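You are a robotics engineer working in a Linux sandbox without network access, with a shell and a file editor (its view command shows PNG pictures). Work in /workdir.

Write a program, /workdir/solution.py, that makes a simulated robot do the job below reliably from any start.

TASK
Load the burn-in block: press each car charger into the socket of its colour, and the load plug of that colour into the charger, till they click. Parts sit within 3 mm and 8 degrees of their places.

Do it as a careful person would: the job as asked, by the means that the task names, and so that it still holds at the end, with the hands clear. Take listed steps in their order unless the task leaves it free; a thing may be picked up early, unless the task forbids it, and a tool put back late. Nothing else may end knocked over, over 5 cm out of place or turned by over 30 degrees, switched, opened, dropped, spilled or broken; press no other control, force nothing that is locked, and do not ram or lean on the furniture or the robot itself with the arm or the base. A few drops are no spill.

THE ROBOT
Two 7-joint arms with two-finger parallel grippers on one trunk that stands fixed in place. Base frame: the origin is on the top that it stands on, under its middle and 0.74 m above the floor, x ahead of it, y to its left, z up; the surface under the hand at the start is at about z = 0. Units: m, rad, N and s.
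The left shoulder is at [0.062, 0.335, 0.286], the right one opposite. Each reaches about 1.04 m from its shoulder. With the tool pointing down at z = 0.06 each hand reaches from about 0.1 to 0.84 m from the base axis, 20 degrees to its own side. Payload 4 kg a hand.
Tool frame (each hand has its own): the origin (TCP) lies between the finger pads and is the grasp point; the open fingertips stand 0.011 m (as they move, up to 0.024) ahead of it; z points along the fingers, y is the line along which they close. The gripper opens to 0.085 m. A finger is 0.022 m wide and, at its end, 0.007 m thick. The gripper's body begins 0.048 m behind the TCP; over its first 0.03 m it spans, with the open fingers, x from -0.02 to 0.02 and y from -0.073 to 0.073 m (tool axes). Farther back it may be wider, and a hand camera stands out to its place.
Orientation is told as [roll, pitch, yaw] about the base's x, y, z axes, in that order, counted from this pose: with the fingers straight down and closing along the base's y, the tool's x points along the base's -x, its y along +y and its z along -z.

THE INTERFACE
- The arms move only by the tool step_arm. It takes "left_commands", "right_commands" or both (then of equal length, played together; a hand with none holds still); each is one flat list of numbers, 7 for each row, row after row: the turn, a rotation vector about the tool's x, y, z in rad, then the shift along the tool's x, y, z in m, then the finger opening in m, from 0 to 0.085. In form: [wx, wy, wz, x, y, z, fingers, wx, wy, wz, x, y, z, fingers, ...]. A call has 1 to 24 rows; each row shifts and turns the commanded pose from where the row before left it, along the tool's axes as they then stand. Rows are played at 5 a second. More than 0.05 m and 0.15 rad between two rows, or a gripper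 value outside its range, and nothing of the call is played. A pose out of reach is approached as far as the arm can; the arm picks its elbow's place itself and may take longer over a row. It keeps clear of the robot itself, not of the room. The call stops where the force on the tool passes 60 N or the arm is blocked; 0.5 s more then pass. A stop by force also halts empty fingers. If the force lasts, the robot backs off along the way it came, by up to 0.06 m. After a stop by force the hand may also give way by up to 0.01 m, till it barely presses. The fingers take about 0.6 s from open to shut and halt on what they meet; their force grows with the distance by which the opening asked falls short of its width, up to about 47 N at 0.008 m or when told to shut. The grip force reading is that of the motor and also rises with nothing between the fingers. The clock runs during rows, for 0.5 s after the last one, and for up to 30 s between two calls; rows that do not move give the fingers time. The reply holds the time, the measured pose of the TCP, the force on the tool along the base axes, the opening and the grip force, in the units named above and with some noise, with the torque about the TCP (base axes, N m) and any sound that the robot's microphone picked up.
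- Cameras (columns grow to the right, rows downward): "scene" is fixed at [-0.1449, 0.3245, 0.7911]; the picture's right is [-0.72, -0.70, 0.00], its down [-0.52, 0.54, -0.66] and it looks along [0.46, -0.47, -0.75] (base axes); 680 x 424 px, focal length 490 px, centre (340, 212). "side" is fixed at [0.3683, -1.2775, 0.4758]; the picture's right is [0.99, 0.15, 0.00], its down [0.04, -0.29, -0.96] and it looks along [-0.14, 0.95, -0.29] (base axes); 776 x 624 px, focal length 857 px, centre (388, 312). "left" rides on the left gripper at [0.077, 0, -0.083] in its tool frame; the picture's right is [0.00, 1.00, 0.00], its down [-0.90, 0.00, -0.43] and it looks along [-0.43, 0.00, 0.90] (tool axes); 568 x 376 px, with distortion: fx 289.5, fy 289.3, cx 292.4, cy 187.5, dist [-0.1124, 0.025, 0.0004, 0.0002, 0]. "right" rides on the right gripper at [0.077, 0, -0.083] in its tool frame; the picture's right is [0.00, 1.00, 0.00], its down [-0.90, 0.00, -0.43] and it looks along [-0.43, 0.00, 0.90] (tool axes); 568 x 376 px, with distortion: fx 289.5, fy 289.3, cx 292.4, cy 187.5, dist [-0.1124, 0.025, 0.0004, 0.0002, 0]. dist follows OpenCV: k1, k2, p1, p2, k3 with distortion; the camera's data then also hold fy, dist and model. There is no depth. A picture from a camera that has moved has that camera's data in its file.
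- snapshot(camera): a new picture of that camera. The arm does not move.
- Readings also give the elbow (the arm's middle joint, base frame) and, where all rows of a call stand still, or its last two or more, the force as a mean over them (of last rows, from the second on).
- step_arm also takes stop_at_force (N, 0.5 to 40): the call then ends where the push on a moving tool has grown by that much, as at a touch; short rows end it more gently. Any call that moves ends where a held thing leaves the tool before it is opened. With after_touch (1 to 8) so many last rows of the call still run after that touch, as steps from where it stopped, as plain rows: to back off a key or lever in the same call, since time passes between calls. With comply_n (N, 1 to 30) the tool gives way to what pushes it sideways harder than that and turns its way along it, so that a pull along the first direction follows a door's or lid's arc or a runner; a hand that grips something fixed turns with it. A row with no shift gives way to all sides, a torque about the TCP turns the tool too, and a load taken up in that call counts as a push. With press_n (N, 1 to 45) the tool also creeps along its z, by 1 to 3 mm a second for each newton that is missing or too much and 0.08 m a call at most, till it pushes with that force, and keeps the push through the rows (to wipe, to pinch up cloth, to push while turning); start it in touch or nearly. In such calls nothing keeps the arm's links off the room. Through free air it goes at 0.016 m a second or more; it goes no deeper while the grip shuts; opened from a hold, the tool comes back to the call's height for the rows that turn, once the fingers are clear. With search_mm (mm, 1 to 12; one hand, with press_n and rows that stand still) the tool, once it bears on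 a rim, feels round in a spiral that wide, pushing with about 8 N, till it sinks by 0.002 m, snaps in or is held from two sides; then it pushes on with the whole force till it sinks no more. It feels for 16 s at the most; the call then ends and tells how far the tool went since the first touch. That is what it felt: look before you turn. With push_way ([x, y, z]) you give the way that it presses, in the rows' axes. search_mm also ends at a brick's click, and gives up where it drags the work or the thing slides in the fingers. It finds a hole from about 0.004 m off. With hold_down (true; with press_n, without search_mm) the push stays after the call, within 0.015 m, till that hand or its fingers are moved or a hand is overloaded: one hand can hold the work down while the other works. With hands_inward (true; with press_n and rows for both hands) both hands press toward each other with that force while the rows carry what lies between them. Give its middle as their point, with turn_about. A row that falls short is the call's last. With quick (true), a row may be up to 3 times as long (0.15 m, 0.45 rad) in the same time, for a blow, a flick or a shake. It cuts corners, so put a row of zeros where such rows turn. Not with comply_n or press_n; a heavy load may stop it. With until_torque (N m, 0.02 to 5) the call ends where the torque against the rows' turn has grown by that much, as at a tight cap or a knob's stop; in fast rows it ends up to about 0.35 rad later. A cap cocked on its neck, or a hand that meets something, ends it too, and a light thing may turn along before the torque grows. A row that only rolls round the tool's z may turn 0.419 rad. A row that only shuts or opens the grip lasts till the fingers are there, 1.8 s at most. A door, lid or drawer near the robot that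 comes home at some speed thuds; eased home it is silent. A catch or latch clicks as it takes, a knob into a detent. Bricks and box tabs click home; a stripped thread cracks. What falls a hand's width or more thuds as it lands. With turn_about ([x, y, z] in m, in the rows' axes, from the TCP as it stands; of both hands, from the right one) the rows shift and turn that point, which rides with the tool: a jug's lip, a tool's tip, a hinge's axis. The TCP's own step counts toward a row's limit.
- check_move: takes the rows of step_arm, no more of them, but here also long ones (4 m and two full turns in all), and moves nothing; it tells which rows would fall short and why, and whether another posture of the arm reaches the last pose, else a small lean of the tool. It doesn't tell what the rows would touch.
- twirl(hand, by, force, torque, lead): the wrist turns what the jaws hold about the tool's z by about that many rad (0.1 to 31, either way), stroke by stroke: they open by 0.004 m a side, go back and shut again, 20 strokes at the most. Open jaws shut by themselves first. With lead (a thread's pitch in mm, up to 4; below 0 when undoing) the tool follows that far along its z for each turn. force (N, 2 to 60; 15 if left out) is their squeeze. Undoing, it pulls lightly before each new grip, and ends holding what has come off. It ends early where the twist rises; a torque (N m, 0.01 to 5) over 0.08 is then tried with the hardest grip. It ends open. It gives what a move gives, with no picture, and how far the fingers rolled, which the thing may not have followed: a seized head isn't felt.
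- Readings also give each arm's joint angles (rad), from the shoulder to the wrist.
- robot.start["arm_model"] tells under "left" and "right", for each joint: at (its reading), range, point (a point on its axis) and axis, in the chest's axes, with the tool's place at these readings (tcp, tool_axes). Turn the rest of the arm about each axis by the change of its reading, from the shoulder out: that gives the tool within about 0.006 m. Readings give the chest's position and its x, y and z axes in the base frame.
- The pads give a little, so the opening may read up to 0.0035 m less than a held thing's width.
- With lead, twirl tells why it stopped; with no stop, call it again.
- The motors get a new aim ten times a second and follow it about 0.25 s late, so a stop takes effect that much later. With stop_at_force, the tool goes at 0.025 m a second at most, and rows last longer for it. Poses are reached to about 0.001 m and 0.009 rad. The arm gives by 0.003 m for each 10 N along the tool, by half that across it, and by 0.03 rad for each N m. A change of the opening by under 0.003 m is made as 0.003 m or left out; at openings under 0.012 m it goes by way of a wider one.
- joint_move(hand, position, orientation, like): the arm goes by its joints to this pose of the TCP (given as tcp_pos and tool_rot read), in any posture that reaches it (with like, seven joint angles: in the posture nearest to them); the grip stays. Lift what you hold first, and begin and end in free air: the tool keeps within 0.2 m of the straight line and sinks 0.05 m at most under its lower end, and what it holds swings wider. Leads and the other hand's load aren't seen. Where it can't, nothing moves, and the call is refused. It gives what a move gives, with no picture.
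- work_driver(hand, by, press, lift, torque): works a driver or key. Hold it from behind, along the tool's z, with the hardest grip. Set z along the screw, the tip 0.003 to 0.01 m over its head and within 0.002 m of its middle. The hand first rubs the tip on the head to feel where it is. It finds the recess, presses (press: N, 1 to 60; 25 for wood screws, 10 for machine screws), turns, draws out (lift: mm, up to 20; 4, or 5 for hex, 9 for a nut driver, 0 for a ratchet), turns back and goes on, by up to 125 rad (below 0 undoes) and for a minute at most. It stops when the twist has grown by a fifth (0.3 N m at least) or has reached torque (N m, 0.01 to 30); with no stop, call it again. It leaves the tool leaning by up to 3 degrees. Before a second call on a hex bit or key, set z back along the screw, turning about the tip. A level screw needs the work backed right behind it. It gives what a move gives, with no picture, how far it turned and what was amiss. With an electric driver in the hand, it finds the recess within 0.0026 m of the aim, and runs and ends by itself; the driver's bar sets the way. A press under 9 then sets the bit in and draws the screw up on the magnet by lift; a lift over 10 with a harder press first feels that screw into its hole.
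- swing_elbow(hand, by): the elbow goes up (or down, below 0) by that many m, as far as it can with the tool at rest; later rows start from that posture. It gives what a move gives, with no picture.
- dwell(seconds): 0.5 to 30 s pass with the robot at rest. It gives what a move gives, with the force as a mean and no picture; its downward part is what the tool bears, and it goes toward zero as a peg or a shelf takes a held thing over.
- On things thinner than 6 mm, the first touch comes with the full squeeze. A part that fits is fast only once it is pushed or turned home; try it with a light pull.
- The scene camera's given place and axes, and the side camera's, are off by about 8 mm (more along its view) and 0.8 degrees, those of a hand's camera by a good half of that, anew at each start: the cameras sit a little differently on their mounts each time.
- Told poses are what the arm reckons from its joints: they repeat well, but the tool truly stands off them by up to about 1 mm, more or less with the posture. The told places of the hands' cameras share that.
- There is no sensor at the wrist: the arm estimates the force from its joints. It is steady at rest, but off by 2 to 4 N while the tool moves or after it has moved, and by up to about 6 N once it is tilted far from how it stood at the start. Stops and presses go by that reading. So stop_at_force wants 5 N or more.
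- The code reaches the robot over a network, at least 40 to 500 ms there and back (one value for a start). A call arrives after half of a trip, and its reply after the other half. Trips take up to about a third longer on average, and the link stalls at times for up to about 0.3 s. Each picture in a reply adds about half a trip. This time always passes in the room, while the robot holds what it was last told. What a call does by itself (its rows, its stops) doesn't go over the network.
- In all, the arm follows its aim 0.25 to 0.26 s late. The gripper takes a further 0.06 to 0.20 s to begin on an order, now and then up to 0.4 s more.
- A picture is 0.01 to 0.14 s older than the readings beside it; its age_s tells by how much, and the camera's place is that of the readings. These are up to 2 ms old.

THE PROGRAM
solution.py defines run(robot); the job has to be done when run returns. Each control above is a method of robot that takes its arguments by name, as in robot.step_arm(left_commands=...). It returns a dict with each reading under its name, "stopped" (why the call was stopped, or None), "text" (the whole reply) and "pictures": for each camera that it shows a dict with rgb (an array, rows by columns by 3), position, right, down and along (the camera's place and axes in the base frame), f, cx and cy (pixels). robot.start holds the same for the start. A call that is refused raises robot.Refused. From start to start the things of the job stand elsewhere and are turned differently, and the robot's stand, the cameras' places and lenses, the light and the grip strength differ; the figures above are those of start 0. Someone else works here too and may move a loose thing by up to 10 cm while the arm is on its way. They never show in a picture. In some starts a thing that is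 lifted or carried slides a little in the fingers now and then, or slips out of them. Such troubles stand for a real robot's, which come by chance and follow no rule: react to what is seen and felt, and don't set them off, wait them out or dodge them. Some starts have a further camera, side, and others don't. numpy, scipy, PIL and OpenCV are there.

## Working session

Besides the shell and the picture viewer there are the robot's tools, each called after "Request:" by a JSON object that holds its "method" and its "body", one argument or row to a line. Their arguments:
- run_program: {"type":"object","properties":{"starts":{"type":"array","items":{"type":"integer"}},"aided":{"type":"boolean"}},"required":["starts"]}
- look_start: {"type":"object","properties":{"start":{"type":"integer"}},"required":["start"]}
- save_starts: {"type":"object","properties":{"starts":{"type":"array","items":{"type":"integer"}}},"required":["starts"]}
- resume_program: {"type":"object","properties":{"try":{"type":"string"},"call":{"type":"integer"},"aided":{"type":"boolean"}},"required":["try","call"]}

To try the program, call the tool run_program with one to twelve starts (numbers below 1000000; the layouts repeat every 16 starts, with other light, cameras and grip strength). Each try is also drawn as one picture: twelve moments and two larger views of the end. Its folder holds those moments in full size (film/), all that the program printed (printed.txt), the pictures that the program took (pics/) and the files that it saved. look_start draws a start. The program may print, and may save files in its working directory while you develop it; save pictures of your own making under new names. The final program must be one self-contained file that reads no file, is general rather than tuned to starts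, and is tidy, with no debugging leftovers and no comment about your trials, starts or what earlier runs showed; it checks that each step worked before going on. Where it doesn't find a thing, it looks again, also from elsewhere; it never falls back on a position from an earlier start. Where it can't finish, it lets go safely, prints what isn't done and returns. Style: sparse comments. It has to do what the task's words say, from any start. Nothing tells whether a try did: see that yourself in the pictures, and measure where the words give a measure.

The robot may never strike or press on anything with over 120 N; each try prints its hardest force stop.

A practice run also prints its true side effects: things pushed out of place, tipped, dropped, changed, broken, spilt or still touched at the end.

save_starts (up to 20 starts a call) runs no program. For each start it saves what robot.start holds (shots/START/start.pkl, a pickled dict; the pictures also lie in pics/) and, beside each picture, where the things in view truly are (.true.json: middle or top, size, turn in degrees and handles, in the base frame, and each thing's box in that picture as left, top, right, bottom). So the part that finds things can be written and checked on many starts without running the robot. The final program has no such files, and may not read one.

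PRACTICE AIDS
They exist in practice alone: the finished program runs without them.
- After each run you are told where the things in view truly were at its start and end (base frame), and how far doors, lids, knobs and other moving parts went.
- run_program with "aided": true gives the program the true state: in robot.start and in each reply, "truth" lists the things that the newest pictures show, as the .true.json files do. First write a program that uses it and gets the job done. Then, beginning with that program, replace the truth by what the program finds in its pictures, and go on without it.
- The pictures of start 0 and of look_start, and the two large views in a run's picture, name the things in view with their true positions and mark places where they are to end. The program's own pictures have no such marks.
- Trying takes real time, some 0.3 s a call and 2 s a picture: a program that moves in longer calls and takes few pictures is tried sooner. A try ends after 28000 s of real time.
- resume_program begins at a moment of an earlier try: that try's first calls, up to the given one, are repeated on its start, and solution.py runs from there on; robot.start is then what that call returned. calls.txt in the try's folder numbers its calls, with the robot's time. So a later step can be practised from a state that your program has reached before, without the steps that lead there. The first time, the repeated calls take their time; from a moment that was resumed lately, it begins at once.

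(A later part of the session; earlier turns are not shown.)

Request:
{"method": "run_program", "body": {
  "starts": [118,119,122,123,124,126,127],
  "aided": false
}}

```text
start 118: the program ran to its end; ended at 829 s after 445 calls; force stops 0; side effects: none; picture: runs/032_start118/film.png
truly, at the start (base frame, m): car charger middle [0.393, 0.037, 0.024], turned -89.0 degrees; load plug middle [0.197, -0.15, 0.018], turned 71.0 degrees; car charger middle [0.221, 0.149, 0.024], turned 132.0 degrees; load plug middle [0.366, -0.048, 0.018], turned -87.0 degrees; car charger middle [0.269, 0.13, 0.042], turned 79.0 degrees; load plug middle [0.363, -0.357, 0.018], turned -121.0 degrees; car charger middle [0.386, 0.154, 0.024], turned -134.0 degrees; load plug middle [0.193, -0.116, 0.016], turned -55.0 degrees; orange-sealed box middle [0.422, 0.333, 0.067], turned -90.0 degrees; blue-sealed box middle [0.364, 0.335, 0.067], turned -90.0 degrees; burn-in block middle [0.285, -0.13, 0.038], turned -90.0 degrees; burn-in pallet middle [0.36, -0.13, 0.019], turned -90.0 degrees; red-sealed box middle [0.306, 0.333, 0.067], turned -90.0 degrees; burn-in leaflet middle [0.634, -0.098, 0.133], turned -90.0 degrees; ribbed foam stand middle [0.335, 0.335, 0.017], turned -90.0 degrees; green-sealed box middle [0.248, 0.335, 0.067], turned -90.0 degrees
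truly, at the end (base frame, m): car charger middle [0.285, -0.04, 0.055], turned 91.0 degrees; load plug middle [0.285, -0.04, 0.098], turned -90.0 degrees; car charger middle [0.285, -0.1, 0.055], turned 89.0 degrees; load plug middle [0.285, -0.1, 0.098], turned -89.0 degrees; car charger middle [0.285, -0.16, 0.055], turned 90.0 degrees; load plug middle [0.285, -0.16, 0.098], turned -90.0 degrees; car charger middle [0.285, -0.22, 0.055], turned -91.0 degrees; load plug middle [0.285, -0.22, 0.098], turned -91.0 degrees; export carton left bottom flap middle [0.25, 0.765, 0.008], turned to 0.0 degrees (shut 90.0, open 0.0); export carton back bottom flap middle [0.246, 0.585, 0.011], turned to 0.0 degrees (shut 90.0, open 0.0); export carton left wall middle [0.36, 0.765, 0.008], turned to 2.0 degrees (shut 90.0, open 0.0); export carton back wall middle [0.36, 0.585, 0.011], turned to 178.0 degrees (shut 90.0, open 0.0); export carton right wall middle [0.36, 0.555, 0.004], turned to 2.0 degrees (shut 90.0, open 0.0); export carton left top flap middle [0.47, 0.765, 0.008], turned to 0.0 degrees (shut 90.0, open 0.0); red tape gun middle [0.369, 0.967, 0.029], turned 5.0 degrees; export carton front top flap middle [0.474, 0.735, 0.002], turned to 0.0 degrees (shut 90.0, open 0.0)
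truly, parts that move: export carton left bottom flap turns from 90 (shut) to 0 (open) degrees: 0 at the start, 0 to 0 on the way, 0 at the end; export carton back bottom flap turns from 90 (shut) to 0 (open) degrees: 0 at the start, 0 to 0 on the way, 0 at the end; export carton left wall turns from 90 (shut) to 0 (open) degrees: 2 at the start, 2 to 2 on the way, 2 at the end; export carton back wall turns from 90 (shut) to 0 (open) degrees: 178 at the start, 178 to 178 on the way, 178 at the end; export carton right wall turns from 90 (shut) to 0 (open) degrees: 2 at the start, 2 to 2 on the way, 2 at the end; export carton left top flap turns from 90 (shut) to 0 (open) degrees: 0 at the start, 0 to 0 on the way, 0 at the end; export carton front top flap turns from 90 (shut) to 0 (open) degrees: 0 at the start, 0 to 0 on the way, 0 at the end
Retrying the blue plug: the grip missed

start 119: the program ran to its end; ended at 1094 s after 543 calls; force stops 0; side effects: none; picture: runs/032_start119/film.png
truly, at the start (base frame, m): car charger middle [0.336, -0.232, 0.024], turned 38.0 degrees; load plug middle [0.121, -0.153, 0.006], turned -85.0 degrees; car charger middle [0.248, 0.095, 0.024], turned -120.0 degrees; load plug middle [0.298, -0.111, 0.018], turned 173.0 degrees; car charger middle [0.159, -0.074, 0.025], turned 122.0 degrees; load plug middle [0.271, -0.398, 0.018], turned 178.0 degrees; car charger middle [0.288, 0.213, 0.012], turned -11.0 degrees; load plug middle [0.123, -0.25, 0.006], turned -44.0 degrees; burn-in leaflet middle [0.597, -0.145, 0.133], turned -89.0 degrees; orange-sealed box middle [0.372, 0.333, 0.067], turned -90.0 degrees; blue-sealed box middle [0.314, 0.335, 0.067], turned -90.0 degrees; red-sealed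 box middle [0.256, 0.333, 0.067], turned -90.0 degrees; burn-in pallet middle [0.31, -0.13, 0.019], turned -90.0 degrees; burn-in block middle [0.235, -0.13, 0.038], turned -90.0 degrees; ribbed foam stand middle [0.285, 0.335, 0.017], turned -90.0 degrees; green-sealed box middle [0.198, 0.335, 0.067], turned -90.0 degrees
truly, at the end (base frame, m): car charger middle [0.235, -0.04, 0.055], turned -90.0 degrees; load plug middle [0.235, -0.039, 0.098], turned -90.0 degrees; car charger middle [0.235, -0.1, 0.055], turned 90.0 degrees; load plug middle [0.235, -0.099, 0.098], turned -89.0 degrees; car charger middle [0.235, -0.159, 0.055], turned 90.0 degrees; load plug middle [0.235, -0.159, 0.098], turned -90.0 degrees; car charger middle [0.235, -0.219, 0.056], turned 90.0 degrees; load plug middle [0.235, -0.219, 0.099], turned -90.0 degrees; export carton left bottom flap middle [0.2, 0.765, 0.008], turned to 0.0 degrees (shut 90.0, open 0.0); export carton left wall middle [0.31, 0.765, 0.008], turned to 2.0 degrees (shut 90.0, open 0.0); export carton back wall middle [0.31, 0.585, 0.011], turned to 178.0 degrees (shut 90.0, open 0.0); export carton left top flap middle [0.42, 0.765, 0.008], turned to 0.0 degrees (shut 90.0, open 0.0); export carton front top flap middle [0.424, 0.735, 0.002], turned to 0.0 degrees (shut 90.0, open 0.0); red tape gun middle [0.318, 0.967, 0.029], turned 5.0 degrees; export carton back top flap middle [0.424, 0.585, 0.011], turned to 0.0 degrees (shut 90.0, open 0.0); export carton right top flap middle [0.42, 0.555, 0.004], turned to -0.0 degrees (shut 90.0, open 0.0)
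truly, parts that move: export carton right top flap turns from 90 (shut) to 0 (open) degrees: -0 at the start, -0 to -0 on the way, -0 at the end; export carton back top flap turns from 90 (shut) to 0 (open) degrees: 0 at the start, 0 to 0 on the way, 0 at the end; export carton right wall turns from 90 (shut) to 0 (open) degrees: 2 at the start, 2 to 2 on the way, 2 at the end; export carton back wall turns from 90 (shut) to 0 (open) degrees: 178 at the start, 178 to 178 on the way, 178 at the end; export carton left bottom flap turns from 90 (shut) to 0 (open) degrees: 0 at the start, 0 to 0 on the way, 0 at the end; export carton left wall turns from 90 (shut) to 0 (open) degrees: 2 at the start, 2 to 2 on the way, 2 at the end; export carton left top flap turns from 90 (shut) to 0 (open) degrees: 0 at the start, 0 to 0 on the way, 0 at the end; export carton back bottom flap turns from 90 (shut) to 0 (open) degrees: 0 at the start, 0 to 0 on the way, 0 at the end
Retrying the white charger: it did not turn with the fingers
Retrying the blue charger: stopped (right hand): the held thing left the tool; the commanded pose is now the measured one
Retrying the red plug: it slipped in the fingers
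Retrying the red plug: stopped (right hand): the held thing left the tool; the commanded pose is now the measured one
Retrying the white plug: the grip missed

start 122: the program ran to its end; ended at 770 s after 405 calls; force stops 0; side effects: none; picture: runs/032_start122/film.png
truly, at the start (base frame, m): car charger middle [0.428, -0.058, 0.024], turned 34.0 degrees; load plug middle [0.185, -0.204, 0.006], turned -17.0 degrees; car charger middle [0.269, 0.167, 0.024], turned -115.0 degrees; load plug middle [0.43, -0.323, 0.018], turned 116.0 degrees; car charger middle [0.22, 0.094, 0.024], turned 115.0 degrees; load plug middle [0.384, -0.432, 0.018], turned 159.0 degrees; car charger middle [0.435, 0.171, 0.024], turned -155.0 degrees; load plug middle [0.215, -0.131, 0.018], turned -144.0 degrees; orange-sealed box middle [0.422, 0.333, 0.067], turned -90.0 degrees; blue-sealed box middle [0.364, 0.335, 0.067], turned -90.0 degrees; red-sealed box middle [0.306, 0.333, 0.067], turned -90.0 degrees; burn-in leaflet middle [0.632, -0.135, 0.133], turned -90.0 degrees; burn-in pallet middle [0.36, -0.13, 0.019], turned -90.0 degrees; burn-in block middle [0.285, -0.13, 0.038], turned -90.0 degrees; ribbed foam stand middle [0.335, 0.335, 0.017], turned -90.0 degrees; green-sealed box middle [0.248, 0.335, 0.067], turned -90.0 degrees
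truly, at the end (base frame, m): car charger middle [0.285, -0.039, 0.055], turned 89.0 degrees; load plug middle [0.285, -0.039, 0.098], turned -90.0 degrees; car charger middle [0.285, -0.099, 0.055], turned 93.0 degrees; load plug middle [0.286, -0.099, 0.098], turned -88.0 degrees; car charger middle [0.285, -0.159, 0.055], turned 90.0 degrees; load plug middle [0.286, -0.159, 0.098], turned -90.0 degrees; car charger middle [0.285, -0.219, 0.055], turned 90.0 degrees; load plug middle [0.286, -0.219, 0.098], turned -90.0 degrees; export carton left wall middle [0.36, 0.765, 0.008], turned to 2.0 degrees (shut 90.0, open 0.0); export carton back wall middle [0.36, 0.585, 0.011], turned to 178.0 degrees (shut 90.0, open 0.0); export carton right wall middle [0.36, 0.555, 0.004], turned to 2.0 degrees (shut 90.0, open 0.0); export carton left top flap middle [0.47, 0.765, 0.008], turned to 0.0 degrees (shut 90.0, open 0.0); red tape gun middle [0.368, 0.967, 0.029], turned 5.0 degrees; export carton front top flap middle [0.474, 0.735, 0.002], turned to 0.0 degrees (shut 90.0, open 0.0)
truly, parts that move: export carton back wall turns from 90 (shut) to 0 (open) degrees: 178 at the start, 178 to 178 on the way, 178 at the end; export carton right wall turns from 90 (shut) to 0 (open) degrees: 2 at the start, 2 to 2 on the way, 2 at the end; export carton back top flap turns from 90 (shut) to 0 (open) degrees: 0 at the start, 0 to 0 on the way, 0 at the end; export carton right top flap turns from 90 (shut) to 0 (open) degrees: -0 at the start, -0 to -0 on the way, -0 at the end; export carton left wall turns from 90 (shut) to 0 (open) degrees: 2 at the start, 2 to 2 on the way, 2 at the end; export carton left top flap turns from 90 (shut) to 0 (open) degrees: 0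 at the start, 0 to 0 on the way, 0 at the end; export carton front top flap turns from 90 (shut) to 0 (open) degrees: 0 at the start, 0 to 0 on the way, 0 at the end; export carton left bottom flap turns from 90 (shut) to 0 (open) degrees: 0 at the start, 0 to 0 on the way, 0 at the end
Retrying the white charger: it did not enter its socket

start 123: the program ran to its end; ended at 792 s after 419 calls; force stops 0; side effects: none; picture: runs/032_start123/film.png
truly, at the start (base frame, m): car charger middle [0.426, 0.073, 0.024], turned 140.0 degrees; load plug middle [0.201, -0.374, 0.018], turned 23.0 degrees; car charger middle [0.174, 0.093, 0.012], turned 179.0 degrees; load plug middle [0.324, -0.283, 0.021], turned 6.0 degrees; car charger middle [0.131, -0.204, 0.012], turned 30.0 degrees; load plug middle [0.314, -0.453, 0.012], turned -169.0 degrees; car charger middle [0.371, 0.227, 0.012], turned 74.0 degrees; load plug middle [0.215, -0.304, 0.018], turned -164.0 degrees; orange-sealed box middle [0.422, 0.333, 0.067], turned -90.0 degrees; blue-sealed box middle [0.364, 0.335, 0.067], turned -90.0 degrees; burn-in leaflet middle [0.64, -0.154, 0.133], turned -91.0 degrees; burn-in block middle [0.285, -0.13, 0.038], turned -90.0 degrees; burn-in pallet middle [0.36, -0.13, 0.019], turned -90.0 degrees; red-sealed box middle [0.306, 0.333, 0.067], turned -90.0 degrees; green-sealed box middle [0.248, 0.335, 0.067], turned -90.0 degrees; ribbed foam stand middle [0.335, 0.335, 0.017], turned -90.0 degrees
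truly, at the end (base frame, m): car charger middle [0.285, -0.04, 0.055], turned -91.0 degrees; load plug middle [0.285, -0.04, 0.098], turned -90.0 degrees; car charger middle [0.285, -0.1, 0.055], turned 90.0 degrees; load plug middle [0.285, -0.1, 0.098], turned -90.0 degrees; car charger middle [0.285, -0.16, 0.055], turned -90.0 degrees; load plug middle [0.285, -0.16, 0.098], turned -89.0 degrees; car charger middle [0.285, -0.22, 0.055], turned -89.0 degrees; load plug middle [0.286, -0.22, 0.098], turned -89.0 degrees; export carton left bottom flap middle [0.25, 0.765, 0.008], turned to 0.0 degrees (shut 90.0, open 0.0); export carton back bottom flap middle [0.246, 0.585, 0.011], turned to 0.0 degrees (shut 90.0, open 0.0); export carton right bottom flap middle [0.25, 0.555, 0.004], turned to -0.0 degrees (shut 90.0, open 0.0); export carton left wall middle [0.36, 0.765, 0.008], turned to 2.0 degrees (shut 90.0, open 0.0); export carton back wall middle [0.36, 0.585, 0.011], turned to 178.0 degrees (shut 90.0, open 0.0); export carton right wall middle [0.36, 0.555, 0.004], turned to 2.0 degrees (shut 90.0, open 0.0); export carton left top flap middle [0.47, 0.765, 0.008], turned to 0.0 degrees (shut 90.0, open 0.0); red tape gun middle [0.368, 0.967, 0.029], turned 5.0 degrees
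truly, parts that move: export carton back wall turns from 90 (shut) to 0 (open) degrees: 178 at the start, 178 to 178 on the way, 178 at the end; export carton right wall turns from 90 (shut) to 0 (open) degrees: 2 at the start, 2 to 2 on the way, 2 at the end; export carton right top flap turns from 90 (shut) to 0 (open) degrees: -0 at the start, -0 to -0 on the way, -0 at the end; export carton back top flap turns from 90 (shut) to 0 (open) degrees: 0 at the start, 0 to 0 on the way, 0 at the end; export carton left bottom flap turns from 90 (shut) to 0 (open) degrees: 0 at the start, 0 to 0 on the way, 0 at the end; export carton back bottom flap turns from 90 (shut) to 0 (open) degrees: 0 at the start, 0 to 0 on the way, 0 at the end; export carton right bottom flap turns from 90 (shut) to 0 (open) degrees: -0 at the start, -0 to -0 on the way, -0 at the end; export carton left wall turns from 90 (shut) to 0 (open) degrees: 2 at the start, 2 to 2 on the way, 2 at the end

start 124: the program ran to its end; ended at 651 s after 365 calls; force stops 0; side effects: none; picture: runs/032_start124/film.png
truly, at the start (base frame, m): car charger middle [0.402, -0.078, 0.024], turned -15.0 degrees; load plug middle [0.192, -0.503, 0.006], turned -172.0 degrees; car charger middle [0.202, 0.177, 0.012], turned -85.0 degrees; load plug middle [0.415, -0.228, 0.018], turned -149.0 degrees; car charger middle [0.179, 0.053, 0.012], turned -173.0 degrees; load plug middle [0.424, -0.428, 0.018], turned 24.0 degrees; car charger middle [0.335, 0.14, 0.02], turned 138.0 degrees; load plug middle [0.248, -0.476, 0.018], turned -6.0 degrees; orange-sealed box middle [0.422, 0.283, 0.067], turned -90.0 degrees; burn-in leaflet middle [0.643, -0.203, 0.133], turned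 -88.0 degrees; blue-sealed box middle [0.364, 0.285, 0.067], turned -90.0 degrees; red-sealed box middle [0.306, 0.283, 0.067], turned -90.0 degrees; burn-in pallet middle [0.36, -0.18, 0.019], turned -90.0 degrees; ribbed foam stand middle [0.335, 0.285, 0.017], turned -90.0 degrees; burn-in block middle [0.285, -0.18, 0.038], turned -90.0 degrees; green-sealed box middle [0.248, 0.285, 0.067], turned -90.0 degrees
truly, at the end (base frame, m): car charger middle [0.285, -0.09, 0.055], turned 90.0 degrees; load plug middle [0.286, -0.089, 0.098], turned -90.0 degrees; car charger middle [0.285, -0.15, 0.055], turned -90.0 degrees; load plug middle [0.286, -0.149, 0.098], turned -90.0 degrees; car charger middle [0.286, -0.21, 0.055], turned -90.0 degrees; load plug middle [0.286, -0.21, 0.098], turned -90.0 degrees; car charger middle [0.286, -0.27, 0.056], turned 90.0 degrees; load plug middle [0.286, -0.269, 0.098], turned -90.0 degrees; export carton left bottom flap middle [0.25, 0.715, 0.008], turned to 0.0 degrees (shut 90.0, open 0.0); export carton front bottom flap middle [0.246, 0.685, 0.002], turned to 0.0 degrees (shut 90.0, open 0.0); export carton back bottom flap middle [0.246, 0.535, 0.011], turned to 0.0 degrees (shut 90.0, open 0.0); export carton left wall middle [0.36, 0.715, 0.008], turned to 2.0 degrees (shut 90.0, open 0.0); export carton back wall middle [0.36, 0.535, 0.011], turned to 178.0 degrees (shut 90.0, open 0.0); red tape gun middle [0.368, 0.917, 0.029], turned 5.0 degrees; export carton right wall middle [0.36, 0.505, 0.004], turned to 2.0 degrees (shut 90.0, open 0.0); export carton left top flap middle [0.47, 0.715, 0.008], turned to 0.0 degrees (shut 90.0, open 0.0)
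truly, parts that move: export carton back wall turns from 90 (shut) to 0 (open) degrees: 178 at the start, 178 to 178 on the way, 178 at the end; export carton right wall turns from 90 (shut) to 0 (open) degrees: 2 at the start, 2 to 2 on the way, 2 at the end; export carton back top flap turns from 90 (shut) to 0 (open) degrees: 0 at the start, 0 to 0 on the way, 0 at the end; export carton right top flap turns from 90 (shut) to 0 (open) degrees: -0 at the start, -0 to -0 on the way, -0 at the end; export carton back bottom flap turns from 90 (shut) to 0 (open) degrees: 0 at the start, 0 to 0 on the way, 0 at the end; export carton left bottom flap turns from 90 (shut) to 0 (open) degrees: 0 at the start, 0 to 0 on the way, 0 at the end; export carton front bottom flap turns from 90 (shut) to 0 (open) degrees: 0 at the start, 0 to 0 on the way, 0 at the end; export carton left wall turns from 90 (shut) to 0 (open) degrees: 2 at the start, 2 to 2 on the way, 2 at the end
Retrying the white plug: it is no longer where it was

start 126: the program ran to its end; ended at 786 s after 377 calls; force stops 0; side effects: none; picture: runs/032_start126/film.png
truly, at the start (base frame, m): car charger middle [0.418, -0.101, 0.024], turned -165.0 degrees; load plug middle [0.301, -0.458, 0.018], turned 77.0 degrees; car charger middle [0.08, -0.083, 0.012], turned -48.0 degrees; load plug middle [0.448, -0.31, 0.018], turned -25.0 degrees; car charger middle [0.164, -0.251, 0.012], turned 170.0 degrees; load plug middle [0.388, -0.478, 0.018], turned 161.0 degrees; car charger middle [0.368, 0.067, 0.024], turned -175.0 degrees; load plug middle [0.174, -0.515, 0.006], turned -102.0 degrees; orange-sealed box middle [0.422, 0.233, 0.067], turned -90.0 degrees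; blue-sealed box middle [0.364, 0.235, 0.067], turned -90.0 degrees; burn-in leaflet middle [0.643, -0.159, 0.133], turned -92.0 degrees; burn-in pallet middle [0.36, -0.23, 0.019], turned -90.0 degrees; red-sealed box middle [0.306, 0.233, 0.067], turned -90.0 degrees; burn-in block middle [0.285, -0.23, 0.038], turned -90.0 degrees; green-sealed box middle [0.248, 0.235, 0.067], turned -90.0 degrees; ribbed foam stand middle [0.335, 0.235, 0.017], turned -90.0 degrees
truly, at the end (base frame, m): car charger middle [0.285, -0.14, 0.055], turned 91.0 degrees; load plug middle [0.285, -0.14, 0.098], turned -89.0 degrees; car charger middle [0.285, -0.2, 0.055], turned -91.0 degrees; load plug middle [0.285, -0.2, 0.098], turned -90.0 degrees; car charger middle [0.285, -0.26, 0.055], turned 90.0 degrees; load plug middle [0.286, -0.26, 0.098], turned -89.0 degrees; car charger middle [0.286, -0.32, 0.055], turned 91.0 degrees; load plug middle [0.286, -0.321, 0.098], turned -90.0 degrees; export carton left bottom flap middle [0.25, 0.665, 0.008], turned to 0.0 degrees (shut 90.0, open 0.0); export carton front bottom flap middle [0.246, 0.635, 0.002], turned to 0.0 degrees (shut 90.0, open 0.0); export carton left wall middle [0.36, 0.665, 0.008], turned to 2.0 degrees (shut 90.0, open 0.0); export carton back bottom flap middle [0.246, 0.485, 0.011], turned to 0.0 degrees (shut 90.0, open 0.0); red tape gun middle [0.368, 0.867, 0.029], turned 5.0 degrees; export carton right bottom flap middle [0.25, 0.455, 0.004], turned to -0.0 degrees (shut 90.0, open 0.0); export carton back wall middle [0.36, 0.485, 0.011], turned to 178.0 degrees (shut 90.0, open 0.0); export carton right wall middle [0.36, 0.455, 0.004], turned to 2.0 degrees (shut 90.0, open 0.0)
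truly, parts that move: export carton back top flap turns from 90 (shut) to 0 (open) degrees: 0 at the start, 0 to 0 on the way, 0 at the end; export carton right top flap turns from 90 (shut) to 0 (open) degrees: -0 at the start, -0 to -0 on the way, -0 at the end; export carton back wall turns from 90 (shut) to 0 (open) degrees: 178 at the start, 178 to 178 on the way, 178 at the end; export carton right wall turns from 90 (shut) to 0 (open) degrees: 2 at the start, 2 to 2 on the way, 2 at the end; export carton back bottom flap turns from 90 (shut) to 0 (open) degrees: 0 at the start, 0 to 0 on the way, 0 at the end; export carton left wall turns from 90 (shut) to 0 (open) degrees: 2 at the start, 2 to 2 on the way, 2 at the end; export carton left bottom flap turns from 90 (shut) to 0 (open) degrees: 0 at the start, 0 to 0 on the way, 0 at the end; export carton front bottom flap turns from 90 (shut) to 0 (open) degrees: 0 at the start, 0 to 0 on the way, 0 at the end

start 127: the program ran to its end; ended at 746 s after 408 calls; force stops 0; side effects: none; picture: runs/032_start127/film.png
truly, at the start (base frame, m): car charger middle [0.327, 0.038, 0.024], turned -34.0 degrees; load plug middle [0.272, -0.353, 0.018], turned 113.0 degrees; car charger middle [0.172, -0.062, 0.012], turned 171.0 degrees; load plug middle [0.435, -0.01, 0.018], turned 31.0 degrees; car charger middle [0.208, 0.059, 0.024], turned -55.0 degrees; load plug middle [0.376, -0.353, 0.018], turned -156.0 degrees; car charger middle [0.454, 0.13, 0.024], turned 55.0 degrees; load plug middle [0.218, -0.15, 0.02], turned -88.0 degrees; orange-sealed box middle [0.422, 0.333, 0.067], turned -90.0 degrees; blue-sealed box middle [0.364, 0.335, 0.067], turned -90.0 degrees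; red-sealed box middle [0.306, 0.333, 0.067], turned -90.0 degrees; green-sealed box middle [0.248, 0.335, 0.067], turned -90.0 degrees; ribbed foam stand middle [0.335, 0.335, 0.017], turned -90.0 degrees; burn-in block middle [0.285, -0.13, 0.038], turned -90.0 degrees; burn-in leaflet middle [0.638, -0.118, 0.133], turned -89.0 degrees; burn-in pallet middle [0.36, -0.13, 0.019], turned -90.0 degrees
truly, at the end (base frame, m): car charger middle [0.285, -0.04, 0.055], turned -91.0 degrees; load plug middle [0.285, -0.04, 0.098], turned -90.0 degrees; car charger middle [0.285, -0.1, 0.055], turned 90.0 degrees; load plug middle [0.285, -0.099, 0.098], turned -90.0 degrees; car charger middle [0.285, -0.16, 0.055], turned -91.0 degrees; load plug middle [0.285, -0.16, 0.098], turned -90.0 degrees; car charger middle [0.285, -0.22, 0.055], turned 90.0 degrees; load plug middle [0.285, -0.219, 0.098], turned -90.0 degrees; export carton left bottom flap middle [0.25, 0.765, 0.008], turned to 0.0 degrees (shut 90.0, open 0.0); export carton back bottom flap middle [0.246, 0.585, 0.011], turned to 0.0 degrees (shut 90.0, open 0.0); export carton left wall middle [0.36, 0.765, 0.008], turned to 2.0 degrees (shut 90.0, open 0.0); export carton back wall middle [0.36, 0.585, 0.011], turned to 178.0 degrees (shut 90.0, open 0.0); export carton right wall middle [0.36, 0.555, 0.004], turned to 2.0 degrees (shut 90.0, open 0.0); red tape gun middle [0.368, 0.967, 0.029], turned 5.0 degrees
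truly, parts that move: export carton back wall turns from 90 (shut) to 0 (open) degrees: 178 at the start, 178 to 178 on the way, 178 at the end; export carton right wall turns from 90 (shut) to 0 (open) degrees: 2 at the start, 2 to 2 on the way, 2 at the end; export carton right top flap turns from 90 (shut) to 0 (open) degrees: -0 at the start, -0 to -0 on the way, -0 at the end; export carton back top flap turns from 90 (shut) to 0 (open) degrees: 0 at the start, 0 to 0 on the way, 0 at the end; export carton left bottom flap turns from 90 (shut) to 0 (open) degrees: 0 at the start, 0 to 0 on the way, 0 at the end; export carton back bottom flap turns from 90 (shut) to 0 (open) degrees: 0 at the start, 0 to 0 on the way, 0 at the end; export carton left wall turns from 90 (shut) to 0 (open) degrees: 2 at the start, 2 to 2 on the way, 2 at the end
Retrying the red plug: the grip missed
```

```bash
cd /workdir; cmp solution.py /tmp/final_v7.py && cmp solution.py runs/032_start127/solution.py && echo same; cat runs/03[12]_*/printed.txt | sed 's/Retrying the [a-z]* [a-z]*: //' | cut -c1-60 | sort | uniq -c; grep -l Retry runs/03[12]_*/printed.txt | wc -l; grep -n "#" solution.py | grep -v -- "----" ; python3 - <<'E'
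import glob
from PIL import Image, ImageDraw
runs=sorted(glob.glob('/workdir/runs/03[12]_start*'))
w,h=426,282
W=Image.new('RGB',(4*w,5*h))
for i,r in enumerate(runs):
    f=sorted(glob.glob(r+'/pics/*_right.png'))[-1]
    im=Image.open(f).convert('RGB').resize((w,h)); ImageDraw.Draw(im).text((5,h-14),r[-3:],fill='magenta'); W.paste(im,((i%4)*w,(i//4)*h))
W.save('/tmp/ends.png')
E
```

```text
same
      1 it did not enter its socket
      1 it did not turn with the fingers
      1 it is no longer where it was
      4 it slipped in the fingers
      3 stopped (right hand): the held thing left the tool; the comm
      5 the grip missed
9
20:# The fixture, in the block's frame: origin on the bench under its middle, y along the sockets.
297:    # -- planning
379:    # -- moving
693:    # The upright faces of a white plug mirror the bench, so only its top stands out.
764:            # In glare only the rim of a face keeps its colour.
1036:        # A plug that is pinched by a corner swivels under the push.
1117:        # At a glance, the sockets and their lettering can pass for parts.
1324:            # Glare can wash out a plug's outline, but the slot under it still doesn't show.
1502:        # The pads have squared the part up and centred it between them.
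```

View /tmp/ends.png

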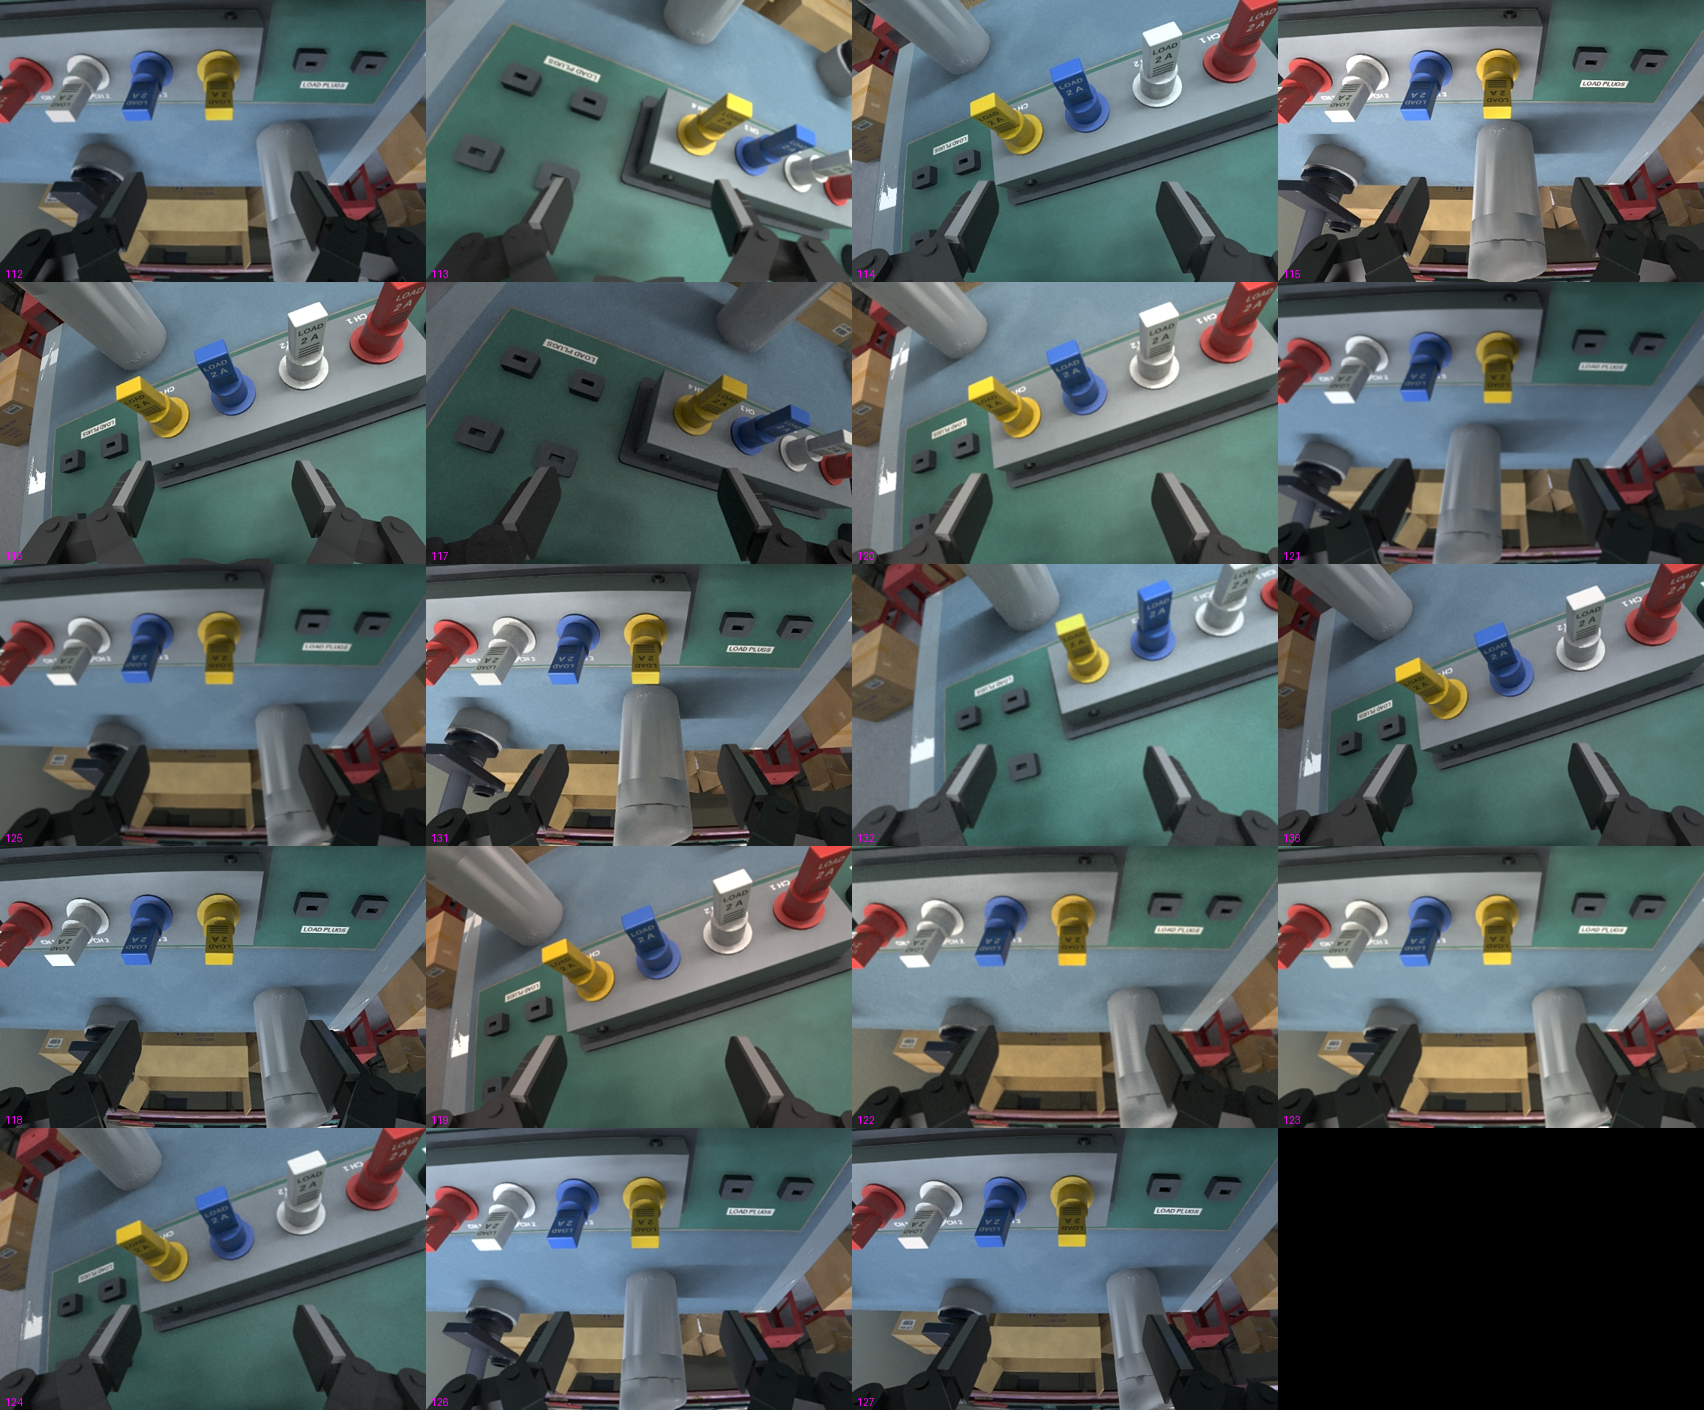

